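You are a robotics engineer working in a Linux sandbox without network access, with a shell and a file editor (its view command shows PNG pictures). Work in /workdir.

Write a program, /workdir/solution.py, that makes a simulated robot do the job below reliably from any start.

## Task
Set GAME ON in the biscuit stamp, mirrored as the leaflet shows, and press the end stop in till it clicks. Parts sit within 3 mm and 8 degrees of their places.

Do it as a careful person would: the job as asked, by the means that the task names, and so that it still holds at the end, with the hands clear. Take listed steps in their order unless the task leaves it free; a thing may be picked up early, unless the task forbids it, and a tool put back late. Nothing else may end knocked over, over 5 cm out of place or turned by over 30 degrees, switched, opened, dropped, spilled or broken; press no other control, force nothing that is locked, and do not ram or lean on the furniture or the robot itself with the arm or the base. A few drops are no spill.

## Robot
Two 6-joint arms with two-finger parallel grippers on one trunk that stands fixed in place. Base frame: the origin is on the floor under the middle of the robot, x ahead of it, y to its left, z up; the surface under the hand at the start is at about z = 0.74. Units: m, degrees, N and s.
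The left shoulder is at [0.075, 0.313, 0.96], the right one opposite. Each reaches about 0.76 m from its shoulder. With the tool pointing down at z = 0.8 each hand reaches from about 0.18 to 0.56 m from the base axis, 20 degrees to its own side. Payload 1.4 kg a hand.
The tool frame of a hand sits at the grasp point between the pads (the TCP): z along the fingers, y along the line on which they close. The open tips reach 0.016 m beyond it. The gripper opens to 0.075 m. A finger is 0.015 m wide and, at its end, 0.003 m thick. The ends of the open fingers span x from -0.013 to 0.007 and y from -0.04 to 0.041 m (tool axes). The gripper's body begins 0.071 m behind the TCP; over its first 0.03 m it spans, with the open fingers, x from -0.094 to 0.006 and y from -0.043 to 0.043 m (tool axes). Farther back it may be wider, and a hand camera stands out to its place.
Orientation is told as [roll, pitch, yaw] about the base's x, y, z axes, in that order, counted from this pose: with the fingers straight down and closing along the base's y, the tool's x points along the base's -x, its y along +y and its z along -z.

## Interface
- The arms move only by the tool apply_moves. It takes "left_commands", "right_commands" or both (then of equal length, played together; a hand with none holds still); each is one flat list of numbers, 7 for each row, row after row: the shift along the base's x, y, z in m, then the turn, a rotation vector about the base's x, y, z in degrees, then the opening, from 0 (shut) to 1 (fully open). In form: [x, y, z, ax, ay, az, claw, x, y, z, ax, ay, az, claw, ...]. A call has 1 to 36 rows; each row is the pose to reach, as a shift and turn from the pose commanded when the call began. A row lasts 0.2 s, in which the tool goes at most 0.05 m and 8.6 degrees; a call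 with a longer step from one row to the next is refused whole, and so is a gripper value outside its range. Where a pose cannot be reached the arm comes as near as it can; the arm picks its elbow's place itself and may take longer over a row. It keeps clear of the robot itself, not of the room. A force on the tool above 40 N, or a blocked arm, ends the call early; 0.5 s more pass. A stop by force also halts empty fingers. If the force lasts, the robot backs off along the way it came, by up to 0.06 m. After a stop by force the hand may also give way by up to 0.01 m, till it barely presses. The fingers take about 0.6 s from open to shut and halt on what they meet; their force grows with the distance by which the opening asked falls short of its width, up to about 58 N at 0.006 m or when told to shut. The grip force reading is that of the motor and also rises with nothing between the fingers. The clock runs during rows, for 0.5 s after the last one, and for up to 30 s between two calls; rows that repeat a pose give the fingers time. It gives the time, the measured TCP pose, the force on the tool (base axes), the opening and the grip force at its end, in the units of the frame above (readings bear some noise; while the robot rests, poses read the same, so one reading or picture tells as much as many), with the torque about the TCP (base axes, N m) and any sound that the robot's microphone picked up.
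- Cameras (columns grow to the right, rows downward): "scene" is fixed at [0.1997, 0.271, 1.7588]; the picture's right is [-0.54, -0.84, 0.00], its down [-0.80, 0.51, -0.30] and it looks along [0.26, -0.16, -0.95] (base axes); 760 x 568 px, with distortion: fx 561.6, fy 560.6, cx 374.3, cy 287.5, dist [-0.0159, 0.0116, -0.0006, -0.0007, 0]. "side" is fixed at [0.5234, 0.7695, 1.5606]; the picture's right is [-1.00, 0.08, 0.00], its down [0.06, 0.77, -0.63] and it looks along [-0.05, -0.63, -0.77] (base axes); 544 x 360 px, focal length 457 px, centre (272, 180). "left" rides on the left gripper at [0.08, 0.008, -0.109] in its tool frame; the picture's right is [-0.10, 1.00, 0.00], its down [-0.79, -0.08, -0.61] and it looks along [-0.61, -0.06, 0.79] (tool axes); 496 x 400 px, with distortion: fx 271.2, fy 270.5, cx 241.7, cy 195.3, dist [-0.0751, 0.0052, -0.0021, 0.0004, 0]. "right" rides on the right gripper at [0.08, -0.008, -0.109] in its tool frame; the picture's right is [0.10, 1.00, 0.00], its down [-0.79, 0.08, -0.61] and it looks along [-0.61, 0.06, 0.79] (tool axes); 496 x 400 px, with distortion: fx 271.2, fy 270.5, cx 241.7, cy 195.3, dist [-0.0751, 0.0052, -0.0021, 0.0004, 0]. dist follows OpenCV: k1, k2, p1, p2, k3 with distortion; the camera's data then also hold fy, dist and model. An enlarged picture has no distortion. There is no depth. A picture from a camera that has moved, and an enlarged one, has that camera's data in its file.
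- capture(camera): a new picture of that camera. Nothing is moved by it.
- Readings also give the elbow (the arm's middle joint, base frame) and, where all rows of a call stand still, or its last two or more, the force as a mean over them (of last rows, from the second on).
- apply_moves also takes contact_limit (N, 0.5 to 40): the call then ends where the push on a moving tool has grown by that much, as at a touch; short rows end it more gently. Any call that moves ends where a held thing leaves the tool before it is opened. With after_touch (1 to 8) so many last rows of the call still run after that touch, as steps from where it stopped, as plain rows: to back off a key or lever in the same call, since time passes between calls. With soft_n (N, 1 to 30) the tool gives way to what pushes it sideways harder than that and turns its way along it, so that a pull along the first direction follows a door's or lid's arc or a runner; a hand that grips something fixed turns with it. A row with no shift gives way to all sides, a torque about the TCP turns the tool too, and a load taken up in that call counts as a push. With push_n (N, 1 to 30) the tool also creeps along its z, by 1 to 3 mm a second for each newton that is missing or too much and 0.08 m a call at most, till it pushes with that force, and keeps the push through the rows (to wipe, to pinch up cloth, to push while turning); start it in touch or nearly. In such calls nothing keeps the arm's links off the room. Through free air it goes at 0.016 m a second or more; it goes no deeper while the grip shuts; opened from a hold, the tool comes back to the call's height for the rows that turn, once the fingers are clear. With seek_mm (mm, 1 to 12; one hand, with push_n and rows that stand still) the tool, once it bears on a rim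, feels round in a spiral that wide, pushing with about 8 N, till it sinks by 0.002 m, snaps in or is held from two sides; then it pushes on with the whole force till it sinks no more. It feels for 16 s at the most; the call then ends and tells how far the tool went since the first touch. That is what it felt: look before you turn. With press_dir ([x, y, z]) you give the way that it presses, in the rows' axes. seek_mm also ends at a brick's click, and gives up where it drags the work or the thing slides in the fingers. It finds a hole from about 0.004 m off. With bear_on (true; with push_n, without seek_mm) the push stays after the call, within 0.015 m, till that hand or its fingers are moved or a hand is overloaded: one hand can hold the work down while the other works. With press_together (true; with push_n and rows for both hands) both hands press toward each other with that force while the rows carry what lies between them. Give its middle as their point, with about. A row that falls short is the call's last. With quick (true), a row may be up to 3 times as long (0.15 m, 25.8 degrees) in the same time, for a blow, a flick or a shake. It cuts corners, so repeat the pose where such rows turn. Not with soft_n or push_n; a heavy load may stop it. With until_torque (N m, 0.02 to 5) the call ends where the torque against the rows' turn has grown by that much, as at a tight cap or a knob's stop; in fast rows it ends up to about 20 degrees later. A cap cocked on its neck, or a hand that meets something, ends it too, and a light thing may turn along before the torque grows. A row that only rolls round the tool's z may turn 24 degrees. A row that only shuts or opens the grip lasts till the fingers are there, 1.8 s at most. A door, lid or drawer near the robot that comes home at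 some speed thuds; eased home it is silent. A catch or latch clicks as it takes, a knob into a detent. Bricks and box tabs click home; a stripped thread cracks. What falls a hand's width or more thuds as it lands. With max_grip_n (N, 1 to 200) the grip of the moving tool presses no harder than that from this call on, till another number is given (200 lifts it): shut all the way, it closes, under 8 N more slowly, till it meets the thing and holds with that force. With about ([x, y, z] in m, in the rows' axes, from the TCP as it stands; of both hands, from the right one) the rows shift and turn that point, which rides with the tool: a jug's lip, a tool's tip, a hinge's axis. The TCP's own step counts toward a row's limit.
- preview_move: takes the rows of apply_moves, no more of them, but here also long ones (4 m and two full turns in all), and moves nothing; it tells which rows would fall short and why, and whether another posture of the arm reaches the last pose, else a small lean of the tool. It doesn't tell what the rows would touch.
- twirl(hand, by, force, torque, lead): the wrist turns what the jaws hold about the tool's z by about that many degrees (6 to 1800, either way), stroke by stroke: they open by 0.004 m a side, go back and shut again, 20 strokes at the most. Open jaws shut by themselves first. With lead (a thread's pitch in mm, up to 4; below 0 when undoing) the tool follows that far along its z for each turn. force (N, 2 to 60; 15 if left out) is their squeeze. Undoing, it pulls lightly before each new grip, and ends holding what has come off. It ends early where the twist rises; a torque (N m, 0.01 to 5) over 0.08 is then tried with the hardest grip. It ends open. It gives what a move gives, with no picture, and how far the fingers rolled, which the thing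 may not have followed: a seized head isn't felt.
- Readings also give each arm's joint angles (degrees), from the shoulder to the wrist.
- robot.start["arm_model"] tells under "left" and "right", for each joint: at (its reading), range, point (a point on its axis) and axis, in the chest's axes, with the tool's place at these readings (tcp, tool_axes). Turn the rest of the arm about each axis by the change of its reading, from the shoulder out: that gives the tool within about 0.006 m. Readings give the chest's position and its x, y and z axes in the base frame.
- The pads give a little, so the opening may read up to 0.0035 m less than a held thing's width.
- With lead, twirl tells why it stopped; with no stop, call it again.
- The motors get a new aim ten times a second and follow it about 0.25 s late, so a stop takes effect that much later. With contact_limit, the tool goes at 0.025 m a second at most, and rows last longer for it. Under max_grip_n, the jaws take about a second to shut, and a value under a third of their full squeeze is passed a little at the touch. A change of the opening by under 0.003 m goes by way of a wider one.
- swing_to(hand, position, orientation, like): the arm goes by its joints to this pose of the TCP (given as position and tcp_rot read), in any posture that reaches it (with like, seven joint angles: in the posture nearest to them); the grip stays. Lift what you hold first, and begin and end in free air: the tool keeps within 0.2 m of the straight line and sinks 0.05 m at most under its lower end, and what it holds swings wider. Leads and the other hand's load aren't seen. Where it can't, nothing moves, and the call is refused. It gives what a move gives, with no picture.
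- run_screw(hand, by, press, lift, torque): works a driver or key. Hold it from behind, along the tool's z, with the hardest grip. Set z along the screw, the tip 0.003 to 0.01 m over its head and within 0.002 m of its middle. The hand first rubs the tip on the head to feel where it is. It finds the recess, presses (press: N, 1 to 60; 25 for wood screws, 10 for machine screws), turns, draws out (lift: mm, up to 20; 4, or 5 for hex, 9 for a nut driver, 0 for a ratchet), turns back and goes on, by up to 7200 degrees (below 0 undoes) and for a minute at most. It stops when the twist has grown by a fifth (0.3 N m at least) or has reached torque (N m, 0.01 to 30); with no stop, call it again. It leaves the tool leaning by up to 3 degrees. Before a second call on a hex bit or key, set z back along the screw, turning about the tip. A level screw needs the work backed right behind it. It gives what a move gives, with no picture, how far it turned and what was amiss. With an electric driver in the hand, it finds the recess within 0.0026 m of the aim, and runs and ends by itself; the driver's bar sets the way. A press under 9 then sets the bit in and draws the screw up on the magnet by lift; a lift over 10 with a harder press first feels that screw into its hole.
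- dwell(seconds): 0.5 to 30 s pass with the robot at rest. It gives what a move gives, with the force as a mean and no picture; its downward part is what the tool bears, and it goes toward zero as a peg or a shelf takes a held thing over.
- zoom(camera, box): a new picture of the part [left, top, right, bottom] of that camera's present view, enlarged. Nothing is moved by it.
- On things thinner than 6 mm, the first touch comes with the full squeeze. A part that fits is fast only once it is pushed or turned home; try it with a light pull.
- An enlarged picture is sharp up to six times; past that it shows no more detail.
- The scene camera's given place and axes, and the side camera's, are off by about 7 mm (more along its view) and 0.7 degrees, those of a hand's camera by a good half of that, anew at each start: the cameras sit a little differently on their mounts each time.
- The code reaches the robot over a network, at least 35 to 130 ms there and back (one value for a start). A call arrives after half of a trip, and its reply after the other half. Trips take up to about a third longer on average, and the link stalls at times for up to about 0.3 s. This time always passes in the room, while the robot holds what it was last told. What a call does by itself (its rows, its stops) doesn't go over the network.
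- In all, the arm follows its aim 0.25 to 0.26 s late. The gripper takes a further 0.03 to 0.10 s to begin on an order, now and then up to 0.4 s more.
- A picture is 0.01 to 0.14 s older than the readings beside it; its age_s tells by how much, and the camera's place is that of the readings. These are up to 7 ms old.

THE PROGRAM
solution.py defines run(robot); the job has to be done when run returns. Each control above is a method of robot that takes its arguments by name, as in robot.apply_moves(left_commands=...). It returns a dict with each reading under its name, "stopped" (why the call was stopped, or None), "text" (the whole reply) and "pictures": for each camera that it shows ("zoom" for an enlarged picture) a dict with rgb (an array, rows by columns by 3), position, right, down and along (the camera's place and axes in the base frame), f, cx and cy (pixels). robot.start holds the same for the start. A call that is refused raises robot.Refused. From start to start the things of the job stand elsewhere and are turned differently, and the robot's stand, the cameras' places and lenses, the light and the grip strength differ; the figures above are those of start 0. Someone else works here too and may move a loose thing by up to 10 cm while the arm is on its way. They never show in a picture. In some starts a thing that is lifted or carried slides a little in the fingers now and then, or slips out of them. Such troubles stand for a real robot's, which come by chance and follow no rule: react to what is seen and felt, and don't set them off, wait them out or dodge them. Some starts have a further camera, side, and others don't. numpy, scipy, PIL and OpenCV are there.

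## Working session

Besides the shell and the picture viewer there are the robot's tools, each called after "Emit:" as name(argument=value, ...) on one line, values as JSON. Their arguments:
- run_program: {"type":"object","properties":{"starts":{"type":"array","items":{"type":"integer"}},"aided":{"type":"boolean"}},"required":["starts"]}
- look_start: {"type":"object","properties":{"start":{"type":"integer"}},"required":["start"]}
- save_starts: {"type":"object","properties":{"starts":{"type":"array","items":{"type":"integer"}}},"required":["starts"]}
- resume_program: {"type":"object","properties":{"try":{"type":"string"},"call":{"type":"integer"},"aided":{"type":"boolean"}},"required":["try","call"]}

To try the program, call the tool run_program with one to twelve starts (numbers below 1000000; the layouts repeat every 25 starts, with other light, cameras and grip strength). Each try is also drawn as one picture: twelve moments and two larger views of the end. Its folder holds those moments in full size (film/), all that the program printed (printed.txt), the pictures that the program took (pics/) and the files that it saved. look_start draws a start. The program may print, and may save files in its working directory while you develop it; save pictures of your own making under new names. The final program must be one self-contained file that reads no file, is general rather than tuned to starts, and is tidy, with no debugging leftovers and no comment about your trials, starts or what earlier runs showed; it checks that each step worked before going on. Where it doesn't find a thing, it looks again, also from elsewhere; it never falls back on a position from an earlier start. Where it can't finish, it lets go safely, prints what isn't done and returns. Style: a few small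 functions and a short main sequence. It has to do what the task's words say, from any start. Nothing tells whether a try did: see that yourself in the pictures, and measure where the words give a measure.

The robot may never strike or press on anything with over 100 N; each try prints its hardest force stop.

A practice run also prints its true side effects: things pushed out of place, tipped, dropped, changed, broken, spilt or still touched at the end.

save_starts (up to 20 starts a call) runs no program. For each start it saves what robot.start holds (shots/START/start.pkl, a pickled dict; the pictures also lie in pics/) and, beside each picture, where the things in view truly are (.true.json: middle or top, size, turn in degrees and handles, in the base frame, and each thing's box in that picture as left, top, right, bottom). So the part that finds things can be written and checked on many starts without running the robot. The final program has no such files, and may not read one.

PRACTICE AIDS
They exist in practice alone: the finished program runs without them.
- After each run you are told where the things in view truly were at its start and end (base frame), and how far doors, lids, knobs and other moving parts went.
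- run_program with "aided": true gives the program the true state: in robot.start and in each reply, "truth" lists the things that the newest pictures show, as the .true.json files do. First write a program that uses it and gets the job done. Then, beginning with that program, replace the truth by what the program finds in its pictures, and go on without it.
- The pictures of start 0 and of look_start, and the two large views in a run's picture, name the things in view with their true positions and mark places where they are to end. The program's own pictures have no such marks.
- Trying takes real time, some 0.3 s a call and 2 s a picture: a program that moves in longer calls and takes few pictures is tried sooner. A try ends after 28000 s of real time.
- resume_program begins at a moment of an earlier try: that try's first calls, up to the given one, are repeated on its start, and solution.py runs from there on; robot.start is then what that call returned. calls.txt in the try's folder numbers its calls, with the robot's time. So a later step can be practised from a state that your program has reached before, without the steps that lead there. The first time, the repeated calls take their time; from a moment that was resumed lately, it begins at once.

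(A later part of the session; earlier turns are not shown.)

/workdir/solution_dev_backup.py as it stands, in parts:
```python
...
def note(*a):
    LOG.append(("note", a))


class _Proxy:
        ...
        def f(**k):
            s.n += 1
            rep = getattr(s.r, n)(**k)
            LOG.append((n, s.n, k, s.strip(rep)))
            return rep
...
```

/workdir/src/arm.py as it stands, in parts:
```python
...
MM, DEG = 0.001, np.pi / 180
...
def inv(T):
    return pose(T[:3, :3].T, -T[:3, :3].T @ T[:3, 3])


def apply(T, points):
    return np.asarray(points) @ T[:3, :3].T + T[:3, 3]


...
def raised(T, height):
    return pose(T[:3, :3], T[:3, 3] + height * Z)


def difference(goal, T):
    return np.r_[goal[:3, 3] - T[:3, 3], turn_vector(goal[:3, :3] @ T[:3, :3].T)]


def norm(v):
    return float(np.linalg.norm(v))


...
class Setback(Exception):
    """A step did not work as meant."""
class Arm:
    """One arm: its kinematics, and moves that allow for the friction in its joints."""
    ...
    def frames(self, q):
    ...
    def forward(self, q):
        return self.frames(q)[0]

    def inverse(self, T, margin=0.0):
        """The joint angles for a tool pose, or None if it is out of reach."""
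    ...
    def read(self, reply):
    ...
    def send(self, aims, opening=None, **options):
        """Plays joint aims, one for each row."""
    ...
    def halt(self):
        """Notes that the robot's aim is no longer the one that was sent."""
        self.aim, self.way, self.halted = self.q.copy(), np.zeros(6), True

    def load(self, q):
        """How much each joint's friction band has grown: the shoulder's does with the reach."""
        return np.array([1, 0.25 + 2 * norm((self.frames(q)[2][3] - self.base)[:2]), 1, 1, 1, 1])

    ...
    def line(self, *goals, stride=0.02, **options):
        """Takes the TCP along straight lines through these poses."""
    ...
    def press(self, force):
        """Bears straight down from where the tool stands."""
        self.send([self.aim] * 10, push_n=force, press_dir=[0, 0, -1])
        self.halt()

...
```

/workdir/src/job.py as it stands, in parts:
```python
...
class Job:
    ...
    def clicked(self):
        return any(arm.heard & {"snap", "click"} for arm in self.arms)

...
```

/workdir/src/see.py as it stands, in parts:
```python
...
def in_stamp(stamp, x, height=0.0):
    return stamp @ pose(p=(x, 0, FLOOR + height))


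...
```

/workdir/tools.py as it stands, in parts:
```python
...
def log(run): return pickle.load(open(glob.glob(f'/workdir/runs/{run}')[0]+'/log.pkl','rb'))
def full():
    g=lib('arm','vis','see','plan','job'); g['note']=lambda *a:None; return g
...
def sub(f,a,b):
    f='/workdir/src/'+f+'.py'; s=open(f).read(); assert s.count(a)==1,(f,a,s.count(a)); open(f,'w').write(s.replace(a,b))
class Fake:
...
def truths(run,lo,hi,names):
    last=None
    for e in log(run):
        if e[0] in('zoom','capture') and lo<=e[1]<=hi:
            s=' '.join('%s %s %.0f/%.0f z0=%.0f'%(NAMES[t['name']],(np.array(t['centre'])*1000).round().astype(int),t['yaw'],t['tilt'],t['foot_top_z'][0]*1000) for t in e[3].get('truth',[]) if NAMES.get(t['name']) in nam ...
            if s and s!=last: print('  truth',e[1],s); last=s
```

View /workdir/pics/a.png

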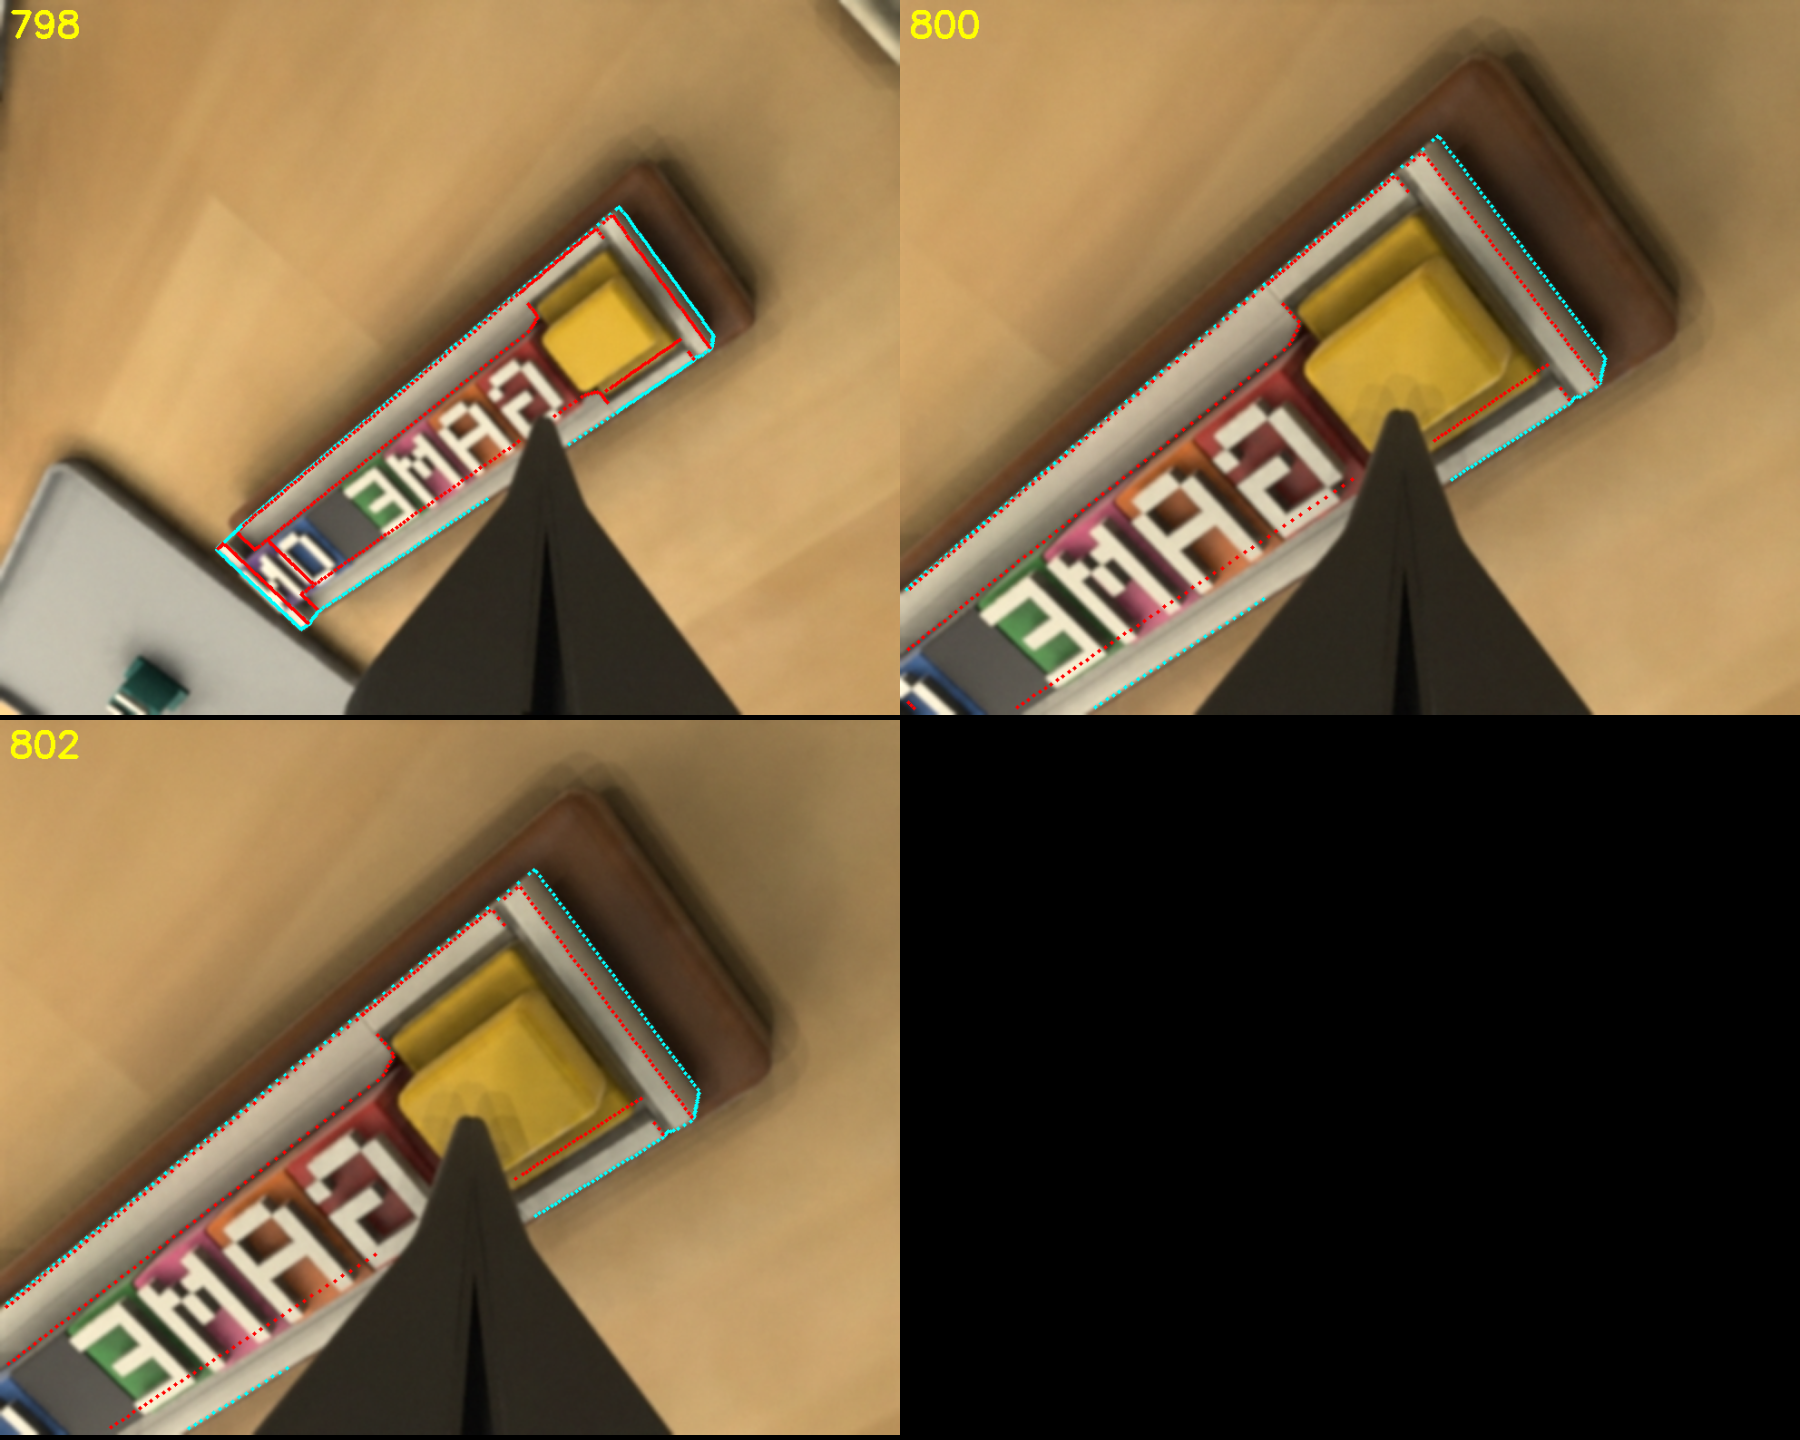

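```bash
cd /workdir; export OMP_NUM_THREADS=1; cat > st.py <<'E'
from tools import *
import sys
g=full(); globals().update(g)
for run in sys.argv[1:]:
    R=Fake(run); arms={h:Arm(R,h) for h in('left','right')}; D=[]; last=None
    for e in R.L:
        if e[0]=='apply_moves': last=e
        if e[0]=='note' and e[1][0]=='aim' and 'push_n' not in last[2]:
            a=arms[e[1][1]]; a.read(last[3]); T,ax,pts=a.frames(a.q)
            J=np.vstack([np.cross(ax,T[:3,3]-pts).T,ax.T]); w=np.r_[a.force,last[3][a.hand+'_wrist_torque']]
            D.append(np.r_[e[1][2]-e[1][3],-J.T@w])
    D=np.array(D); out=[]
    for j in range(6):
        m=np.abs(D[:,j])<3*DEG; k,c=np.polyfit(D[m,j],D[m,6+j],1); out.append('%.1f(%.2f r%.2f)'%(k,c,np.corrcoef(D[m,j],D[m,6+j])[0,1]))
    print(run,*out)
E
python3 st.py 014_start50 014_start51 014_start52 014_start53 014_start55
```

```text
014_start50 25.3(0.01 r0.44) 0.1(0.04 r0.00) 69.8(0.10 r0.82) -17.8(-0.10 r-0.26) -1.9(0.02 r-0.14) 1.6(-0.01 r0.11)
014_start51 22.8(-0.03 r0.50) 1.9(-0.03 r0.06) 65.5(-0.11 r0.82) -20.2(-0.23 r-0.29) -1.2(0.02 r-0.08) 3.3(-0.04 r0.38)
014_start52 23.3(0.00 r0.46) -3.1(0.09 r-0.10) 70.6(0.18 r0.80) -22.3(-0.01 r-0.28) -1.2(0.02 r-0.08) 3.1(0.02 r0.24)
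014_start53 7.7(-0.02 r0.14) 3.9(-0.05 r0.12) 69.1(-0.14 r0.85) -16.4(-0.36 r-0.25) 1.8(-0.02 r0.15) 4.2(-0.03 r0.35)
014_start55 14.5(0.06 r0.31) 0.7(-0.01 r0.02) 71.2(-0.13 r0.86) -23.2(-0.23 r-0.36) 1.0(0.01 r0.08) 4.8(0.03 r0.42)
```

```bash
cd /workdir; export OMP_NUM_THREADS=1; cat > st.py <<'E'
from tools import *
import sys
g=full(); globals().update(g)
for run in sys.argv[1:]:
    R=Fake(run); arms={h:Arm(R,h) for h in('left','right')}; A=[];B=[]; last=None
    for e in R.L:
        if e[0]=='apply_moves': last=e
        if e[0]=='note' and e[1][0]=='aim' and 'push_n' not in last[2] and np.abs(e[1][2]-e[1][3]).max()<3*DEG:
            a=arms[e[1][1]]; a.read(last[3]); T,ax,pts=a.frames(a.q)
            J=np.vstack([np.cross(ax,T[:3,3]-pts).T,ax.T]); w=np.r_[a.force,last[3][a.hand+'_wrist_torque']]
            A.append(np.linalg.inv(J.T)*(e[1][2]-e[1][3])); B.append(-w)
    A=np.array(A);B=np.array(B)
    for sl in (slice(0,3),slice(3,6)):
        a,b=A[:,sl].reshape(-1,6),B[:,sl].ravel(); k=np.linalg.lstsq(a,b,rcond=None)[0]; print(run,k.round(1),'res',np.std(b-a@k).round(2),'of',b.std().round(2))
E
python3 st.py 014_start50 014_start51 014_start52
```

```text
014_start50 [16.  24.9 17.5  2.2  7.2 -0.1] res 1.25 of 2.76
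014_start50 [-0.2 -0.1 -0.2  1.5  2.9  1.6] res 0.03 of 0.04
014_start51 [21.5 23.4 22.1 -0.1  3.2  2.6] res 1.0 of 2.15
014_start51 [ 1.3 -0.1 -0.1  1.8  2.8  1.9] res 0.03 of 0.04
014_start52 [20.3 21.7 15.2  4.  18.   1.2] res 1.43 of 2.8
014_start52 [ 1.1 -0.1 -0.3  1.6  3.   2.2] res 0.03 of 0.05
```

```bash
cd /workdir; export OMP_NUM_THREADS=1; cat > st.py <<'E'
from tools import *
import sys
from scipy.optimize import least_squares
g=full(); globals().update(g)
for run in sys.argv[1:]:
    R=Fake(run); arms={h:Arm(R,h) for h in('left','right')}; aim={}; last=None; aim0=None
    for e in R.L:
        if e[0]=='note' and e[1][0]=='aim' and 'push_n' not in last[2]: aim[e[1][1]]=e[1][2]
        if e[0]=='apply_moves':
            last=e
            if 'push_n' in e[2]:
                h='left' if 'left_commands' in e[2] else 'right'; a=arms[h]; a.read(e[3]); T,ax,pts=a.frames(a.q)
                tip=apply(T,0.016*Z); J=np.cross(ax,tip-pts); tau=-J@a.force
                T0=a.forward(aim[h]); out=[]
                print(run,e[2]['push_n'],'tau',tau,'F',a.force,'Tq',e[3][h+'_wrist_torque'])
                for d in (0.01,0.02,0.03,0.05,0.07,0.09):
                    q=a.inverse(raised(T0,-d),-30*DEG)
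                    if q is not None and abs(d-(.0035*a.force[2]))<0.022: print('    d',d,'dq',(q-a.q)/DEG)
E
python3 st.py 014_start50 012_start32 014_start58
```

```text
014_start50 5 tau [-0.24  2.35  0.87 -0.23  0.18  0.04] F [-2.2 -0.9  5.1] Tq [-0.02, 0.11, 0.04]
    d 0.01 dq [-0.05  1.74  0.48 -1.21 -0.13 -0.27]
    d 0.02 dq [-0.05  2.7   0.95 -2.64 -0.13 -0.27]
    d 0.03 dq [-0.05  3.73  1.28 -4.01 -0.13 -0.27]
014_start50 10 tau [-0.37  3.71  0.92 -0.83  0.37  0.14] F [-5.5 -2.7  8.8] Tq [-0.04, 0.11, 0.1]
    d 0.01 dq [-0.15  1.24  0.48  0.69  1.17 -0.07]
    d 0.02 dq [-0.15  2.2   0.95 -0.74  1.17 -0.07]
    d 0.03 dq [-0.15  3.23  1.28 -2.11  1.17 -0.07]
    d 0.05 dq [-0.15  5.47  1.58 -4.65  1.17 -0.07]
014_start50 18 tau [-0.08  6.51  1.91 -0.97  0.92  0.16] F [-8.3 -5.  14.7] Tq [0.02, 0.12, 0.04]
    d 0.03 dq [-0.45  1.93  1.48  2.99  3.77 -0.07]
    d 0.05 dq [-0.45  4.17  1.78  0.45  3.77 -0.07]
    d 0.07 dq [-0.45  6.66  1.58 -1.84  3.77 -0.07]
014_start50 28 tau [-0.34 10.93  4.83  0.43  1.42 -0.1 ] F [-8.5 -4.6 21.1] Tq [0.01, 0.06, 0.03]
    d 0.07 dq [-0.55  2.56  5.08  6.96  6.47 -0.47]
    d 0.09 dq [-0.55  5.29  4.38  4.94  6.47 -0.47]
012_start32 5 tau [ 0.2   2.47  2.19  1.02  0.28 -0.18] F [3.1 1.7 3.7] Tq [-0.04, 0.07, 0.06]
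    d 0.01 dq [ 0.32 -0.86 -0.88  1.99  0.59 -0.34]
    d 0.02 dq [ 0.32 -0.02 -0.09  0.36  0.59 -0.34]
    d 0.03 dq [ 0.32  0.89  0.58 -1.23  0.59 -0.34]
012_start32 10 tau [-0.38  5.16  3.04  0.57  0.4  -0.11] F [ 0.   0.9 10.2] Tq [-0.01, 0.12, 0.04]
    d 0.02 dq [ 0.12 -0.12 -0.49  0.96  1.49 -0.04]
    d 0.03 dq [ 0.12  0.79  0.18 -0.63  1.49 -0.04]
    d 0.05 dq [ 0.12  2.79  1.21 -3.64  1.49 -0.04]
014_start58 5 tau [-0.48  3.38  2.48  0.65  0.16 -0.11] F [ 2.6 -0.5  6.8] Tq [0.07, 0.08, -0.03]
    d 0.01 dq [ 0.12 -1.08  0.29  0.28  0.16  0.73]
    d 0.02 dq [ 0.12 -0.13  1.02 -1.39  0.16  0.73]
    d 0.03 dq [ 0.12  0.88  1.64 -3.03  0.16  0.73]
```

```bash
cd /workdir; export OMP_NUM_THREADS=1; python3 lg.py 014_start56 270 320 plan closing gap see_held see_stamp miss SETBACK see_tile survey;  python3 lg.py 014_start60 185 232 plan closing gap see_held see_stamp miss SETBACK see_tile survey; python3 lg.py 014_start54 170 204 plan closing gap see_held see_stamp miss SETBACK; python3 lg.py 014_start57 295 335 plan closing gap see_held see_stamp miss SETBACK; python3 - <<'E'
from tools import *
truths('014_start56',285,320,['M'])
truths('014_start60',200,232,['blank'])
truths('014_start57',305,335,['E'])
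E
```

```text
270 see_stamp 0.90 <489.5 -89.8 733.2|1.2 -2.4 155.8>
272 see_stamp 0.92 <490.1 -89.1 734.3|1.1 -3.0 155.9>
279 survey E <497.5 -77.6 740.0|-0.3 -0.1 156.8> <510.6 -82.5 757.0|-0.2 -0.1 156.9> [22]
282 survey M <497.5 -77.6 740.0|-0.3 -0.1 156.8> <451.7 316.6 740.0|0.3 -0.1 105.0> [21]
282 plan M 1.22 left <1.3 -0.0 28.1|180.0 15.0 -0.0> 0.00 <432.8 -50.0 760.6|-0.3 -0.1 156.8> True
285 see_tile M 0.70 <445.6 309.6 738.6|1.2 -0.6 104.1> <23.8 -3.5 84.8|-178.1 16.0 0.7> 0.84
287 see_tile M 0.83 <446.0 309.2 738.0|1.0 -0.7 104.1> <9.4 0.5 46.6|179.4 15.0 -0.1> 0.82
289 closing <6.0 -0.5 27.5|179.5 14.9 -0.3> <5.4 -0.0 27.3|180.0 15.0 -0.0>
290 gap 21.50 22.00
292 see_held M 0.85 <4.2 -0.0 26.1|179.7 15.1 0.1> [-1.8 -0.0 -1.4 -0.2 0.1 0.1]
295 see_stamp 0.94 <492.5 -82.3 739.4|-0.8 -0.4 156.6>
297 see_stamp 0.92 <492.5 -82.8 739.4|-0.9 0.0 156.5>
297 see_held M 0.72 <3.3 0.0 28.1|179.8 8.4 0.0> [-0.9 0.1 2.0 0.1 -6.6 -0.1]
297 SETBACK M it is held too low for the bay
301 survey M <497.5 -77.6 740.0|-0.4 -0.1 156.8> <0.0 0.0 0.0|0.0 -0.0 0.0> [21]
301 plan M 2.08 left <0.9 -0.1 28.3|-179.8 8.4 0.1> 0.00 <350.0 0.0 740.0|0.0 -0.0 140.0> False
312 survey M <497.5 -77.6 740.0|-0.3 -0.1 156.8> <350.7 0.1 739.9|0.1 -0.4 141.4> [21]
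312 plan M 0.06 right <-1.0 0.0 26.8|180.0 -0.0 -0.0> 0.00 <432.8 -50.0 760.6|-0.3 -0.1 156.8> True
315 see_tile M 0.00 <354.9 -51.9 733.9|0.1 -0.4 153.4> <-37.3 -24.7 85.4|-179.3 -0.4 -11.9> 0.00
315 SETBACK M it is not where it was seen
186 see_tile blank 1.00 <420.2 390.1 743.4|3.5 -0.4 24.3> <-15.4 -5.4 83.9|168.8 0.2 91.4> 0.82
188 see_tile blank 0.80 <420.6 386.1 745.3|3.9 -0.8 24.1> <-11.8 -0.2 43.7|165.7 0.9 90.2> 0.82
192 see_tile blank 0.90 <421.6 386.1 746.3|4.3 -1.2 24.2> <-9.9 2.6 39.6|164.4 0.6 89.8> 0.82
194 closing <-3.0 0.2 27.4|164.9 0.4 89.9> <-3.4 -0.0 27.5|165.0 -0.0 90.0>
195 gap 19.50 20.00
197 see_held blank 0.91 <-4.2 -0.1 26.8|165.4 -0.0 89.9> [-1.3 -0.1 -0.6 0.0 0.4 -0.1]
199 see_stamp 0.96 <382.4 5.6 749.6|-3.4 1.9 159.9>
201 see_stamp 0.91 <381.7 3.0 751.8|-3.5 2.1 159.7>
201 see_held blank 0.77 <-4.7 -0.1 26.0|157.8 -0.0 89.9> [-0.5 -0.0 -0.8 -0.0 -7.6 -0.1]
201 miss [-1.9 0.0 17.7 8.2 -0.2 0.0] 21.16
205 see_stamp 0.84 <381.0 -0.7 754.3|-3.2 2.4 159.0>
205 miss [0.8 -2.9 5.5 -0.7 0.5 0.4] 8.97
209 see_stamp 0.88 <381.4 -0.0 754.8|-3.0 2.7 159.1>
209 see_held blank 0.59 <-4.7 -0.1 26.0|157.8 -0.0 89.9> [-0.0 -0.0 -0.0 0.0 0.0 0.0]
209 miss [-0.2 1.4 9.9 0.1 -0.4 -1.3] 13.39
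212 see_stamp 0.89 <381.4 -0.3 754.9|-3.0 2.9 159.1>
212 see_held blank 0.62 <-4.9 -0.1 26.0|138.8 -0.1 89.9> [-0.3 -0.0 -0.0 0.0 -19.1 -0.0]
212 SETBACK blank it is held too low for the bay
216 survey blank <386.1 -4.0 740.0|0.5 0.2 160.9> <0.0 0.0 0.0|0.0 -0.0 0.0> [23]
216 plan blank 2.23 left <0.1 -13.4 22.8|-180.0 -41.2 89.9> 0.00 <380.0 80.0 740.0|0.0 -0.0 140.0> False
225 survey blank <386.1 -4.0 740.0|0.5 0.2 160.9> <392.1 86.9 739.0|-0.0 0.1 138.6> [22]
225 plan blank 0.02 left <-1.0 0.0 26.8|180.0 -0.0 -0.0> 0.00 <319.7 19.2 760.3|0.5 0.2 160.9> True
228 see_tile blank 0.95 <384.2 99.0 738.6|-3.0 -0.8 138.0> <1.5 -4.1 90.3|177.4 1.1 0.9> 0.87
230 see_tile blank 0.00 <394.0 104.6 738.6|-3.0 -0.8 138.0> <-2.6 11.1 49.7|179.6 -0.1 -0.1> 0.00
230 SETBACK blank it is not where it was seen
179 closing <1.7 0.2 25.4|-179.9 -4.5 179.9> <2.4 0.0 27.2|180.0 -5.0 180.0>
180 gap 21.50 22.00
182 see_held blank 0.67 <0.2 0.0 25.0|180.0 -5.1 180.0> [-1.6 0.0 -0.4 0.0 0.1 -0.0]
184 see_stamp 0.88 <459.1 -53.1 737.6|-1.3 -0.6 -92.4>
186 see_stamp 0.93 <460.3 -53.3 737.5|-1.1 -0.9 -92.5>
186 see_held blank 0.62 <0.2 0.0 25.0|180.0 -5.1 180.0> [-0.0 0.0 0.0 0.0 0.0 0.0]
186 miss [-0.2 -1.0 17.9 -0.1 0.3 0.5] 21.37
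189 see_stamp 0.96 <460.3 -53.6 737.1|-1.1 -1.3 -92.5>
189 see_held blank 0.63 <0.2 0.0 25.0|180.0 -5.1 180.0> [0.0 -0.0 0.0 0.0 0.0 0.0]
189 miss [-0.2 0.8 7.8 -0.2 0.1 -0.1] 11.26
192 see_stamp 0.92 <459.8 -53.8 737.0|-1.2 -1.4 -92.6>
192 miss [-1.0 2.5 4.1 -0.2 0.2 -0.2] 7.62
196 see_stamp 0.97 <460.1 -52.8 737.6|-1.2 -1.5 -92.4>
196 see_held blank 0.63 <0.2 0.0 25.0|180.0 -5.1 180.0> [-0.0 0.0 0.0 0.0 0.0 0.0]
196 miss [0.8 1.2 7.4 -0.2 0.3 -0.5] 10.89
199 see_stamp 0.93 <459.5 -53.0 737.1|-1.2 -1.4 -92.5>
199 miss [-2.0 1.9 3.6 -0.5 0.9 0.7] 7.13
203 see_stamp 0.93 <460.5 -53.5 737.7|-1.2 -1.6 -92.5>
203 see_held blank 0.64 <0.8 -0.1 21.8|180.0 6.4 179.9> [0.5 -0.2 -3.1 0.0 -11.5 -0.1]
203 SETBACK blank it is held too low for the bay
296 see_stamp 0.93 <559.7 4.2 743.5|-4.2 0.8 -172.2>
296 see_held E 0.70 <5.5 0.1 26.8|179.9 19.4 0.0> [-0.0 -0.0 0.0 0.0 0.0 0.0]
296 miss [1.6 -2.2 7.5 -0.1 -1.7 -0.2] 11.00
300 see_stamp 0.95 <559.7 4.1 743.4|-4.3 0.8 -172.2>
300 miss [2.3 -1.1 5.8 0.2 -1.8 0.1] 9.26
304 see_stamp 0.93 <560.2 4.4 745.3|-4.3 0.8 -172.3>
304 miss [1.1 -1.6 4.2 0.0 -1.5 -0.2] 7.66
308 see_stamp 0.97 <560.2 4.7 745.8|-4.3 0.9 -172.1>
308 see_held E 0.72 <5.5 0.1 26.8|179.9 19.4 0.0> [0.0 0.0 0.0 0.0 0.0 0.0]
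308 miss [0.2 -0.9 6.5 0.2 -1.3 0.9] 10.05
311 see_stamp 0.94 <559.9 4.7 745.4|-4.3 0.9 -172.2>
311 see_held E 0.73 <5.5 0.1 26.8|179.9 19.4 0.0> [-0.0 0.0 0.0 0.0 0.0 0.0]
311 miss [-1.1 -2.0 6.0 -0.3 -0.7 0.3] 9.47
315 see_stamp 0.97 <560.0 5.1 746.0|-4.3 1.0 -172.2>
315 miss [2.2 -0.2 5.2 -0.1 -1.1 0.2] 8.68
320 see_stamp 0.97 <559.4 5.0 744.5|-4.2 0.4 -171.8>
320 miss [-2.6 -2.6 3.6 -1.5 2.1 0.1] 7.11
324 see_stamp 0.90 <559.2 5.0 745.8|-4.2 0.7 -171.9>
324 miss [4.3 1.0 3.5 -0.8 0.4 -0.5] 7.04
328 see_stamp 0.97 <559.8 4.9 745.9|-4.2 0.9 -172.0>
328 see_held E 0.71 <5.5 0.1 26.8|179.9 19.4 0.0> [0.0 0.0 -0.0 0.0 0.0 0.0]
328 miss [1.0 -0.4 9.5 -1.3 1.2 -0.4] 12.99
330 SETBACK E it did not go into the bay
334 plan E 1.48 right <3.7 0.0 27.1|-179.9 19.4 0.0> 0.00 <496.7 -8.6 760.3|0.0 0.1 -172.7> True
  truth 285 M [447 310 750] 105/0 z0=740
  truth 292 M [445 310 802] 105/0 z0=791
  truth 295 M [427 -54 818] 157/6 z0=807
  truth 297 M [427 -53 787] 157/6 z0=776
  truth 300 M [216 321 908] -65/6 z0=897
  truth 301 M [215 321 909] -65/6 z0=897
  truth 310 M [345  -4 750] 141/0 z0=740
  truth 315 M [272 -21 750] 138/0 z0=740
  truth 201 blank [310  26 785] 160/4 z0=775
  truth 205 blank [308  29 773] 161/5 z0=763
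  truth 209 blank [308  25 777] 159/4 z0=767
  truth 212 blank [308  27 776] 160/5 z0=765
  truth 215 blank [217 319 912] 24/14 z0=899
  truth 216 blank [217 318 912] 24/14 z0=899
  truth 223 blank [380  94 749] -42/0 z0=740
  truth 230 blank [426  52 749] -36/0 z0=740
  truth 308 E [489 -11 778] -172/1 z0=767
  truth 311 E [490 -10 778] -173/0 z0=767
  truth 315 E [487 -12 777] -173/0 z0=766
  truth 320 E [491 -10 775] -173/3 z0=764
  truth 324 E [485 -14 775] -173/1 z0=764
  truth 328 E [488 -12 781] -173/2 z0=770
  truth 333 E [ 210 -318  900] 65/16 z0=887
```

```bash
cd /workdir; export OMP_NUM_THREADS=1; cat ins.py; python3 ins.py 014_start57 290 330; python3 ins.py 014_start54 184 203
```

```text
from tools import *
import sys
g=full(); globals().update(g)
run,lo,hi=sys.argv[1],int(sys.argv[2]),int(sys.argv[3]); n=0; pq=pa=None; pT=None
for e in log(run):
    if e[0]!='note':
        n=e[1]; rep=e[3]
        continue
    x=e[1]
    if x[0]=='aim':
        if lo<=n<=hi and pq is not None: print('  ',n,'daim',np.degrees(x[2]-pa).round(1),'dq',np.degrees(x[3]-pq).round(1),'slack',np.degrees(x[2]-x[3]).round(1),'z %.1f'%(rep[x[1]+'_position'][2]*1e3),'Fz %.1f'%rep[x[1]+'_contact_force'][2])
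        pa,pq=x[2],x[3]
    elif lo<=n<=hi and x[0]=='miss': print(n,'miss',x[1].round(1),'h %.1f'%x[2])
    elif lo<=n<=hi and x[0]=='pushed': print(n,'pushed %.0f'%x[1],x[2].round(1),x[4].round(1))
    elif lo<=n<=hi and x[0] in('SETBACK',): print(n,x)
   290 daim [ 0.  -0.2  0.   0.  -0.   0. ] dq [0. 0. 0. 0. 0. 0.] slack [-0.  -3.2  2.8 -2.  -1.4 -1.3] z 798.8 Fz -1.9
   291 daim [ 0.  -0.2  0.   0.   0.   0. ] dq [0. 0. 0. 0. 0. 0.] slack [-0.  -3.4  2.8 -2.  -1.3 -1.3] z 799.0 Fz -1.7
292 miss [ 1.8 -2.2  6.9 -0.  -1.5 -0. ] h 10.4
   293 daim [ 0.   0.   0.   0.  -0.1 -0.5] dq [ 0.  -0.1  0.   0.   0.  -0.5] slack [-0.  -3.3  2.8 -2.  -1.4 -1.3] z 799.5 Fz -1.7
   294 daim [0.  0.  0.  0.  0.1 1.5] dq [ 0.  -0.3  0.   0.   0.   0.4] slack [-0.  -3.   2.8 -2.  -1.3 -0.3] z 802.2 Fz -0.4
   295 daim [0.  4.1 0.  0.  0.  0. ] dq [ 0.   0.5  0.2 -0.2  0.   0. ] slack [-0.   0.5  2.6 -1.8 -1.3 -0.3] z 797.7 Fz 1.7
296 miss [ 1.6 -2.2  7.5 -0.1 -1.7 -0.2] h 11.0
   297 daim [0. 0. 0. 0. 0. 0.] dq [0. 0. 0. 0. 0. 0.] slack [-0.   0.5  2.6 -1.8 -1.3 -0.3] z 797.3 Fz 0.8
   298 daim [ 0.   0.   0.  -0.2  0.1  0.3] dq [0.  0.  0.  0.  0.  0.3] slack [-0.   0.5  2.6 -2.  -1.2 -0.3] z 796.8 Fz 0.3
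   299 daim [ 0.   0.   0.  -0.2 -0.   0. ] dq [-0.1  0.1  0.1  0.   0.   0.1] slack [ 0.1  0.4  2.5 -2.2 -1.2 -0.4] z 795.7 Fz 0.8
300 miss [ 2.3 -1.1  5.8  0.2 -1.8  0.1] h 9.3
   301 daim [ 0.   0.   0.  -0.3  0.1  0. ] dq [0.  0.3 0.  0.  0.  0. ] slack [ 0.1  0.1  2.5 -2.5 -1.1 -0.4] z 793.5 Fz 1.3
   302 daim [ 0.  -2.8  0.   0.  -0.2 -1.5] dq [ 0.  -0.2 -0.1  0.1  0.  -0.1] slack [ 0.1 -2.5  2.6 -2.6 -1.3 -1.8] z 795.5 Fz -1.2
   303 daim [ 0.  -0.2  0.  -0.2  0.2  0. ] dq [ 0.   0.   0.  -0.4 -0.1 -0.2] slack [ 0.1 -2.7  2.6 -2.4 -1.  -1.6] z 796.1 Fz -1.1
304 miss [ 1.1 -1.6  4.2  0.  -1.5 -0.2] h 7.7
   305 daim [ 0.  -0.3  0.   0.  -0.4  2.3] dq [ 0.  -0.1  0.   0.   0.   0.9] slack [ 0.1 -2.9  2.6 -2.4 -1.4 -0.2] z 796.3 Fz -0.8
   306 daim [ 0.  -0.3  0.   0.   0.5  0. ] dq [0.  0.  0.  0.  0.1 0.3] slack [ 0.1 -3.2  2.6 -2.4 -1.  -0.5] z 796.6 Fz -1.2
   307 daim [ 0.  -0.2  0.   0.  -0.3  0. ] dq [ 0.  -0.3  0.   0.  -0.1  0. ] slack [ 0.1 -3.1  2.6 -2.4 -1.1 -0.5] z 798.7 Fz -1.3
308 miss [ 0.2 -0.9  6.5  0.2 -1.3  0.9] h 10.0
   309 daim [ 0.   0.   0.8 -0.9  0.2 -1.6] dq [ 0.  -0.3  0.4 -1.1  0.1 -0.7] slack [ 0.1 -2.8  3.  -2.2 -1.  -1.4] z 800.3 Fz -1.1
   310 daim [ 0.   0.   1.  -0.4  0.2  0. ] dq [ 0.   0.   0.6 -0.2  0.   0. ] slack [ 0.1 -2.8  3.4 -2.4 -0.8 -1.4] z 797.9 Fz -0.7
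311 miss [-1.1 -2.   6.  -0.3 -0.7  0.3] h 9.5
   312 daim [ 0.  -0.2  0.   2.4 -0.4  0. ] dq [ 0.  -0.3  0.8  0.9 -0.1 -0.1] slack [ 0.1 -2.7  2.6 -0.9 -1.2 -1.3] z 796.1 Fz -1.3
   313 daim [ 0.  -0.3  0.  -2.1  0.4  0. ] dq [ 0.   0.   0.  -0.2  0.1  0. ] slack [ 0.1 -3.   2.6 -2.8 -0.9 -1.3] z 796.4 Fz -2.0
   314 daim [ 0.  -0.3  0.  -0.9 -0.4  0. ] dq [ 0.  -0.1  0.  -0.7 -0.1  0. ] slack [ 0.1 -3.2  2.6 -2.9 -1.2 -1.3] z 797.4 Fz -2.3
315 miss [ 2.2 -0.2  5.2 -0.1 -1.1  0.2] h 8.7
   316 daim [ 0.   0.   1.3 -2.1  0.4  0. ] dq [ 0.  -0.3  0.7 -2.6  0.   0. ] slack [ 0.1 -2.9  3.1 -2.4 -0.7 -1.3] z 798.8 Fz -0.9
   317 daim [ 0.   0.   1.2  0.  -0.2  0. ] dq [ 0.  -0.2  0.9 -0.2  0.1  0. ] slack [ 0.1 -2.7  3.4 -2.2 -1.  -1.3] z 795.9 Fz 0.0
   318 daim [ 0.   0.   1.3 -1.1  0.   1.3] dq [ 0.  -0.4  1.  -1.   0.   0.1] slack [ 0.1 -2.3  3.7 -2.3 -1.  -0.2] z 795.6 Fz -0.1
   319 daim [ 0.   0.   1.3 -1.   0.4  0. ] dq [ 0.  -0.8  1.7 -1.7  0.  -0.1] slack [ 0.1 -1.5  3.3 -1.6 -0.6 -0.1] z 795.1 Fz 1.9
320 miss [-2.6 -2.6  3.6 -1.5  2.1  0.1] h 7.1
   321 daim [ 0.  -0.6  0.   2.3 -0.4  0. ] dq [ 0.   0.   0.2  1.2 -0.1  0.3] slack [ 0.1 -2.1  3.1 -0.6 -1.  -0.4] z 793.4 Fz -0.7
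   322 daim [ 0.  -0.7  0.   0.  -0.4 -1.6] dq [ 0.  -0.1  0.1  0.  -0.1 -0.6] slack [ 0.1 -2.7  3.  -0.6 -1.3 -1.3] z 793.7 Fz -0.3
   323 daim [ 0.  -0.7  0.   0.   0.5 -0.3] dq [ 0.  -0.3  0.1  0.4  0.  -0.2] slack [ 0.1 -3.1  2.9 -1.  -0.8 -1.4] z 795.7 Fz -0.8
324 miss [ 4.3  1.   3.5 -0.8  0.4 -0.5] h 7.0
   325 daim [ 0.  -0.4  0.  -1.6  0.   2.4] dq [-0.1 -0.7  0.1 -0.4  0.1  1.2] slack [ 0.2 -2.8  2.8 -2.2 -0.9 -0.2] z 801.5 Fz -1.2
   326 daim [ 0.   0.   0.  -0.2  0.  -1.3] dq [ 0.1 -0.1  0.  -0.1  0.  -0.1] slack [ 0.1 -2.7  2.8 -2.3 -0.9 -1.4] z 801.7 Fz -0.4
   327 daim [ 0.   0.   0.   0.  -0.3 -1.1] dq [-0.1  0.   0.1  0.  -0.1 -1. ] slack [ 0.2 -2.7  2.7 -2.3 -1.1 -1.5] z 801.6 Fz -1.4
328 miss [ 1.  -0.4  9.5 -1.3  1.2 -0.4] h 13.0
   329 daim [ 0.   3.9  0.  -0.8  0.   1.8] dq [ 0.   1.   0.2 -0.6  0.   0.7] slack [ 0.2  0.2  2.5 -2.5 -1.1 -0.4] z 792.6 Fz 1.1
   330 daim [ 0.  -2.8  0.  -0.4  0.   0. ] dq [ 0.1 -0.2 -0.1 -0.7  0.   0. ] slack [ 0.1 -2.4  2.6 -2.2 -1.1 -0.4] z 795.2 Fz -1.3
330 ('SETBACK', 'E', 'it did not go into the bay')
   185 daim [-0.3  3.8 -0.3 -3.9 -1.1  0.9] dq [-0.2  3.9 -0.4 -2.4 -0.2  1.2] slack [-0.4  1.2 -1.2 -0.6 -0.4  0.6] z 801.9 Fz 0.9
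186 miss [-0.2 -1.  17.9 -0.1  0.3  0.5] h 21.4
   187 daim [ 0.   1.3  0.  -1.1 -0.3 -1.6] dq [ 0.   1.7 -0.5 -0.7  0.  -0.5] slack [-0.4  0.8 -0.7 -1.  -0.7 -0.5] z 791.9 Fz 1.6
   188 daim [ 0.   0.   0.   0.  -0.4 -0.4] dq [ 0.   0.  -0.1 -0.1 -0.4 -0.1] slack [-0.4  0.8 -0.6 -0.9 -0.6 -0.8] z 791.8 Fz 0.1
189 miss [-0.2  0.8  7.8 -0.2  0.1 -0.1] h 11.3
   190 daim [ 0.   0.6  0.  -0.2  0.   0. ] dq [ 0.   0.2  0.  -0.7  0.  -0.1] slack [-0.4  1.2 -0.6 -0.4 -0.6 -0.7] z 790.6 Fz 0.8
   191 daim [0.  0.4 0.  1.5 0.  0. ] dq [-0.1  0.3  0.   0.2  0.   0. ] slack [-0.3  1.3 -0.6  0.9 -0.6 -0.7] z 788.2 Fz 1.2
192 miss [-1.   2.5  4.1 -0.2  0.2 -0.2] h 7.6
   193 daim [ 0.  -3.   0.   0.8  0.  -0.3] dq [ 0.  -0.1  0.   1.4  0.  -0.4] slack [-0.3 -1.5 -0.6  0.4 -0.6 -0.6] z 789.8 Fz -0.8
   194 daim [ 0.  -0.3  0.  -1.5  0.  -0.2] dq [ 0.  -0.1  0.  -0.5 -0.2 -0.2] slack [-0.3 -1.7 -0.6 -0.7 -0.4 -0.6] z 789.9 Fz -1.5
   195 daim [ 0.  -0.3  0.   0.   1.4  1.9] dq [ 0.  -0.3  0.  -0.3  0.2  0.5] slack [-0.3 -1.7 -0.6 -0.4  0.7  0.8] z 792.2 Fz -1.7
196 miss [ 0.8  1.2  7.4 -0.2  0.3 -0.5] h 10.9
   197 daim [0.  3.2 0.  0.  0.5 1. ] dq [ 0.   0.2 -0.1  0.   0.5  1. ] slack [-0.3  1.3 -0.5 -0.4  0.7  0.8] z 790.6 Fz 0.5
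   198 daim [0.  0.3 0.  0.  0.  0. ] dq [ 0.   0.4  0.  -0.5  0.3  0.1] slack [-0.3  1.2 -0.5  0.1  0.4  0.7] z 787.7 Fz 2.4
199 miss [-2.   1.9  3.6 -0.5  0.9  0.7] h 7.1
   200 daim [ 0.  -3.   0.   1.1 -1.2 -2. ] dq [ 0.  -0.3  0.1  0.2 -0.3 -0.6] slack [-0.3 -1.5 -0.6  1.1 -0.5 -0.7] z 789.6 Fz -1.9
   201 daim [ 0.  -0.3  0.   0.   0.   0. ] dq [ 0.   0.  -0.1  0.6  0.  -0.1] slack [-0.3 -1.7 -0.5  0.5 -0.5 -0.6] z 790.2 Fz -1.9
   202 daim [ 0.  -0.2  0.   0.   0.   0. ] dq [ 0.  -0.4  0.   0.2  0.  -0.2] slack [-0.3 -1.6 -0.5  0.3 -0.5 -0.4] z 793.0 Fz -2.3
203 ('SETBACK', 'blank', 'it is held too low for the bay')
```

```bash
cd /workdir; export OMP_NUM_THREADS=1; cat > sl.py <<'E'
from tools import *
import sys
run,hand,lo,hi,step=sys.argv[1],sys.argv[2],*map(int,sys.argv[3:6]); n=0;k=0
for e in log(run):
    if e[0]!='note': n=e[1]; rep=e[3]; continue
    x=e[1]
    if x[0]=='aim' and x[1]==hand and lo<=n<=hi:
        k+=1
        if k%step==0: print(n,'q',np.degrees(x[3]).round(0),'slack',np.degrees(x[2]-x[3]).round(1),[l for l in rep['text'].split('\n') if not l.startswith(('left','right','chest','t:'))])
E
python3 sl.py 014_start57 right 0 420 5
```

```text
40 q [ 45.  36.  17. -81.  -7.  78.] slack [ 0.4  0.6  0.1 -2.2 -0.5 -1.3] []
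46 q [ 44.  40.  15. -84.  -7.  79.] slack [-0.4  0.6  0.5 -2.1  1.2  0. ] []
53 q [ 41.  43.   9. -82.  -5.  81.] slack [-0.5  1.1  0.7 -0.5  1.4  0. ] []
63 q [ 34.  69. -42. -57.  -2.  88.] slack [-0.6  0.3  1.9 -1.7 -0.3 -0.1] []
116 q [ 45.  33.  16. -77.  -7.  78.] slack [ 0.3  0.5  0.4 -2.3  1.1  0. ] []
123 q [ 44.  38.  17. -87.  -6.  79.] slack [-0.4  0.6  1.9 -2.   1.4  0. ] []
129 q [ 43.  41.  14. -84.  -6.  80.] slack [-0.3  0.7  0.5 -2.3  1.1 -0.3] []
137 q [ 37.  54. -12. -72.  -3.  85.] slack [-0.5  0.7  0.5 -0.8  1.4 -0. ] []
144 q [-25. -28.  48. -22.   1. -89.] slack [-0.3 -0.8  1.1  1.3  0.1 -1.9] []
200 q [ 44.  40.  12. -77.  -5.  79.] slack [-0.5  0.8  1.6 -1.9  1.2 -0. ] []
206 q [ 42.  44.   6. -74.  -4.  81.] slack [-0.4  0.6  0.5 -0.8  1.3 -0.3] []
215 q [ 36.  62. -29. -58.  -2.  86.] slack [-0.5  0.4  1.2 -1.   1.3  0.2] []
227 q [ -2.  36.  -2. -46.  -0. -26.] slack [ 0.5  0.4  0.5 -0.3 -1.4  0.6] []
234 q [ -2.  58. -30. -47.   4.  -1.] slack [-0.3 -0.4  4.  -3.1 -0.5 -0. ] []
241 q [ -2.  56. -24. -49.   4.  -1.] slack [-0.3 -3.4  3.3 -2.8 -0.7 -1.2] []
246 q [ -2.  57. -21. -54.   4.  -1.] slack [-0.3  0.1  2.6 -2.7 -0.6 -1.2] []
252 q [ 48.  42.   1. -44.  15.  92.] slack [-0.2  0.6  1.9 -1.8  1.5 -0.2] []
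257 q [-25. -28.  49. -22.   1. -89.] slack [-0.6 -0.9  1.2  1.1 -1.5 -2.1] []
267 q [ 48.  41.   4. -48. -15. -86.] slack [ 0.6  1.1  0.9 -0.2 -1.2 -2.2] []
273 q [ 48.  43.   4. -50. -15. -86.] slack [ 0.8  1.   0.8 -0.  -1.2 -2. ] []
279 q [ 36.  55. -33. -39.  -9. -28.] slack [-0.1  0.2  1.5 -1.   0.  -0.4] []
286 q [ 34.  55. -25. -49.  -4. -26.] slack [-0.  -3.   3.3 -2.3 -1.3 -0.4] []
293 q [ 34.  54. -24. -49.  -4. -26.] slack [-0.  -3.3  2.8 -2.  -1.4 -1.3] []
299 q [ 34.  55. -24. -49.  -4. -26.] slack [ 0.1  0.4  2.5 -2.2 -1.2 -0.4] []
306 q [ 34.  55. -24. -50.  -4. -25.] slack [ 0.1 -3.2  2.6 -2.4 -1.  -0.5] []
313 q [ 34.  54. -22. -50.  -4. -26.] slack [ 0.1 -3.   2.6 -2.8 -0.9 -1.3] []
319 q [ 34.  52. -18. -56.  -4. -26.] slack [ 0.1 -1.5  3.3 -1.6 -0.6 -0.1] []
326 q [ 34.  51. -17. -55.  -4. -25.] slack [ 0.1 -2.7  2.8 -2.3 -0.9 -1.4] []
332 q [-25. -28.  50. -22.   0. -90.] slack [-0.5 -0.8  1.2  1.  -0.  -0.2] []
342 q [ 34.  54. -22. -51.  -5. -25.] slack [-0.1 -3.   2.9 -2.4  0.1 -0.6] []
348 q [ 34.  54. -21. -53.  -4. -26.] slack [-0.1 -3.   3.4 -2.7 -0.  -1.3] []
357 q [ 32.  18.  20. -49.  -5.  -4.] slack [ 0.6  0.3  0.5 -1.9 -1.3  0.7] []
364 q [ 44.  43.   4. -66.  -5.  79.] slack [ 0.2  0.6  2.1 -2.4  0.5 -0.1] []
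370 q [ 42.  46.  -1. -65.  -4.  81.] slack [-0.5  0.8  0.4 -0.7  1.3  0.1] []
379 q [ 36.  63. -34. -49.  -1.  86.] slack [-0.7  0.4  1.2 -1.3  1.3  0.2] []
411 q [ 43.  32.   9. -50.  23.  68.] slack [ 0.3  0.7  0.2 -0.7  1.2 -0.1] []
419 q [ 41.  39.  13. -62.  28.  70.] slack [-0.4  0.4  1.8 -1.8 -0.3 -1.2] []
```

```bash
cd /workdir; export OMP_NUM_THREADS=1; python3 - <<'E'
from tools import sub
sub('arm','''    def press(self, force):
        """Bears straight down from where the tool stands."""
        self.send([self.aim] * 10, push_n=force, press_dir=[0, 0, -1])
        self.halt()
''','''    def bear(self, q, force):
        """Bears straight down with the fingertips from a posture, each joint's aim ahead by its share of the load."""
        T, axes, joints = self.frames(q)
        levers = np.cross(axes, apply(T, 0.016 * Z) - joints) @ -Z
        aim = q + levers * force / self.STIFFNESS + np.tanh(levers / 0.1) * self.band[0] * self.load(q)
        self.send([*np.linspace(self.aim, aim, 11)[1:], aim, aim])
        self.way = np.zeros(6)
''')
sub('arm','''    SPAN = 0.075
''','''    STIFFNESS = np.array([80, 80, 80, 12, 12, 12])
    SPAN = 0.075
''')
sub('arm','''                self.halt()
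                raise''','''                self.aim, self.way, self.halted = self.q.copy(), np.zeros(6), True
                raise''')
sub('arm','''    def halt(self):
        """Notes that the robot's aim is no longer the one that was sent."""
        self.aim, self.way, self.halted = self.q.copy(), np.zeros(6), True

''','')
sub('arm','''        """Rises and draws back, out of the cameras' way."""
        if self.halted:
            self.line(raised(self.T, 0.05))
''','''        """Rises and draws back, out of the cameras' way. After a halt it first makes sure of its aim."""
        if self.halted:
            for _ in range(3):
                if self.T[2, 3] < 0.83:
                    self.line(raised(self.T, 0.05))
''')
sub('job','''        for force in forces:
            if not self.clicked():
                arm.press(force)
''','''        above, posture = arm.T, arm.q
        for force in forces:
            if not self.clicked() and norm(difference(arm.T, above)[:2]) < 0.008:
                arm.bear(posture, force)
                note("bear", force, difference(arm.T, above) / ([MM] * 3 + [DEG] * 3), arm.force, self.clicked())  # dbg
        arm.line(raised(arm.T, 0.005), raised(arm.T, 0.02), stride=0.003)
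        if name == "stop" and not self.clicked():
            raise Setback("no click was heard")
''')
sub('job','self.press(name, (5, 10, 18, 28))','self.press(name, (5, 9, 14))')
sub('job','''        """After a setback, opens a hand that has lost or missed its part."""
        if self.holder and self.holder.gap < 0.012:
            self.holder = self.tile = None
        for arm in self.arms:
''','''        """After a setback, opens a hand that has lost or missed its part. A halt upsets the aims of both arms."""
        if self.holder and self.holder.gap < 0.012:
            self.holder = self.tile = None
        for arm in self.arms:
            arm.halted = any(each.halted for each in self.arms)
''')
sub('see','best = max(best, (share * (share > 0.55), share, far), key=first)','best = max(best, (share * (share > (0.68 if settled else 0.55)), share, far), key=first)')
sub('plan','T = in_stamp(stamp, 0.0712 if name == "stop" else 0.0703, 0.0035)','T = in_stamp(stamp, 0.0712, 0.0035)')
E
grep -n "halt" src/*.py
```

```text
src/arm.py:77:        self.opening, self.halted, self.heard = 1.0, False, set()
src/arm.py:136:                self.aim, self.way, self.halted = self.q.copy(), np.zeros(6), True
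src/arm.py:223:        self.aim, self.way, self.halted = self.inverse(pose(DOWN, position)), np.zeros(6), False
src/arm.py:227:        """Rises and draws back, out of the cameras' way. After a halt it first makes sure of its aim."""
src/arm.py:228:        if self.halted:
src/job.py:363:        """After a setback, opens a hand that has lost or missed its part. A halt upsets the aims of both arms."""
src/job.py:367:            arm.halted = any(each.halted for each in self.arms)
```

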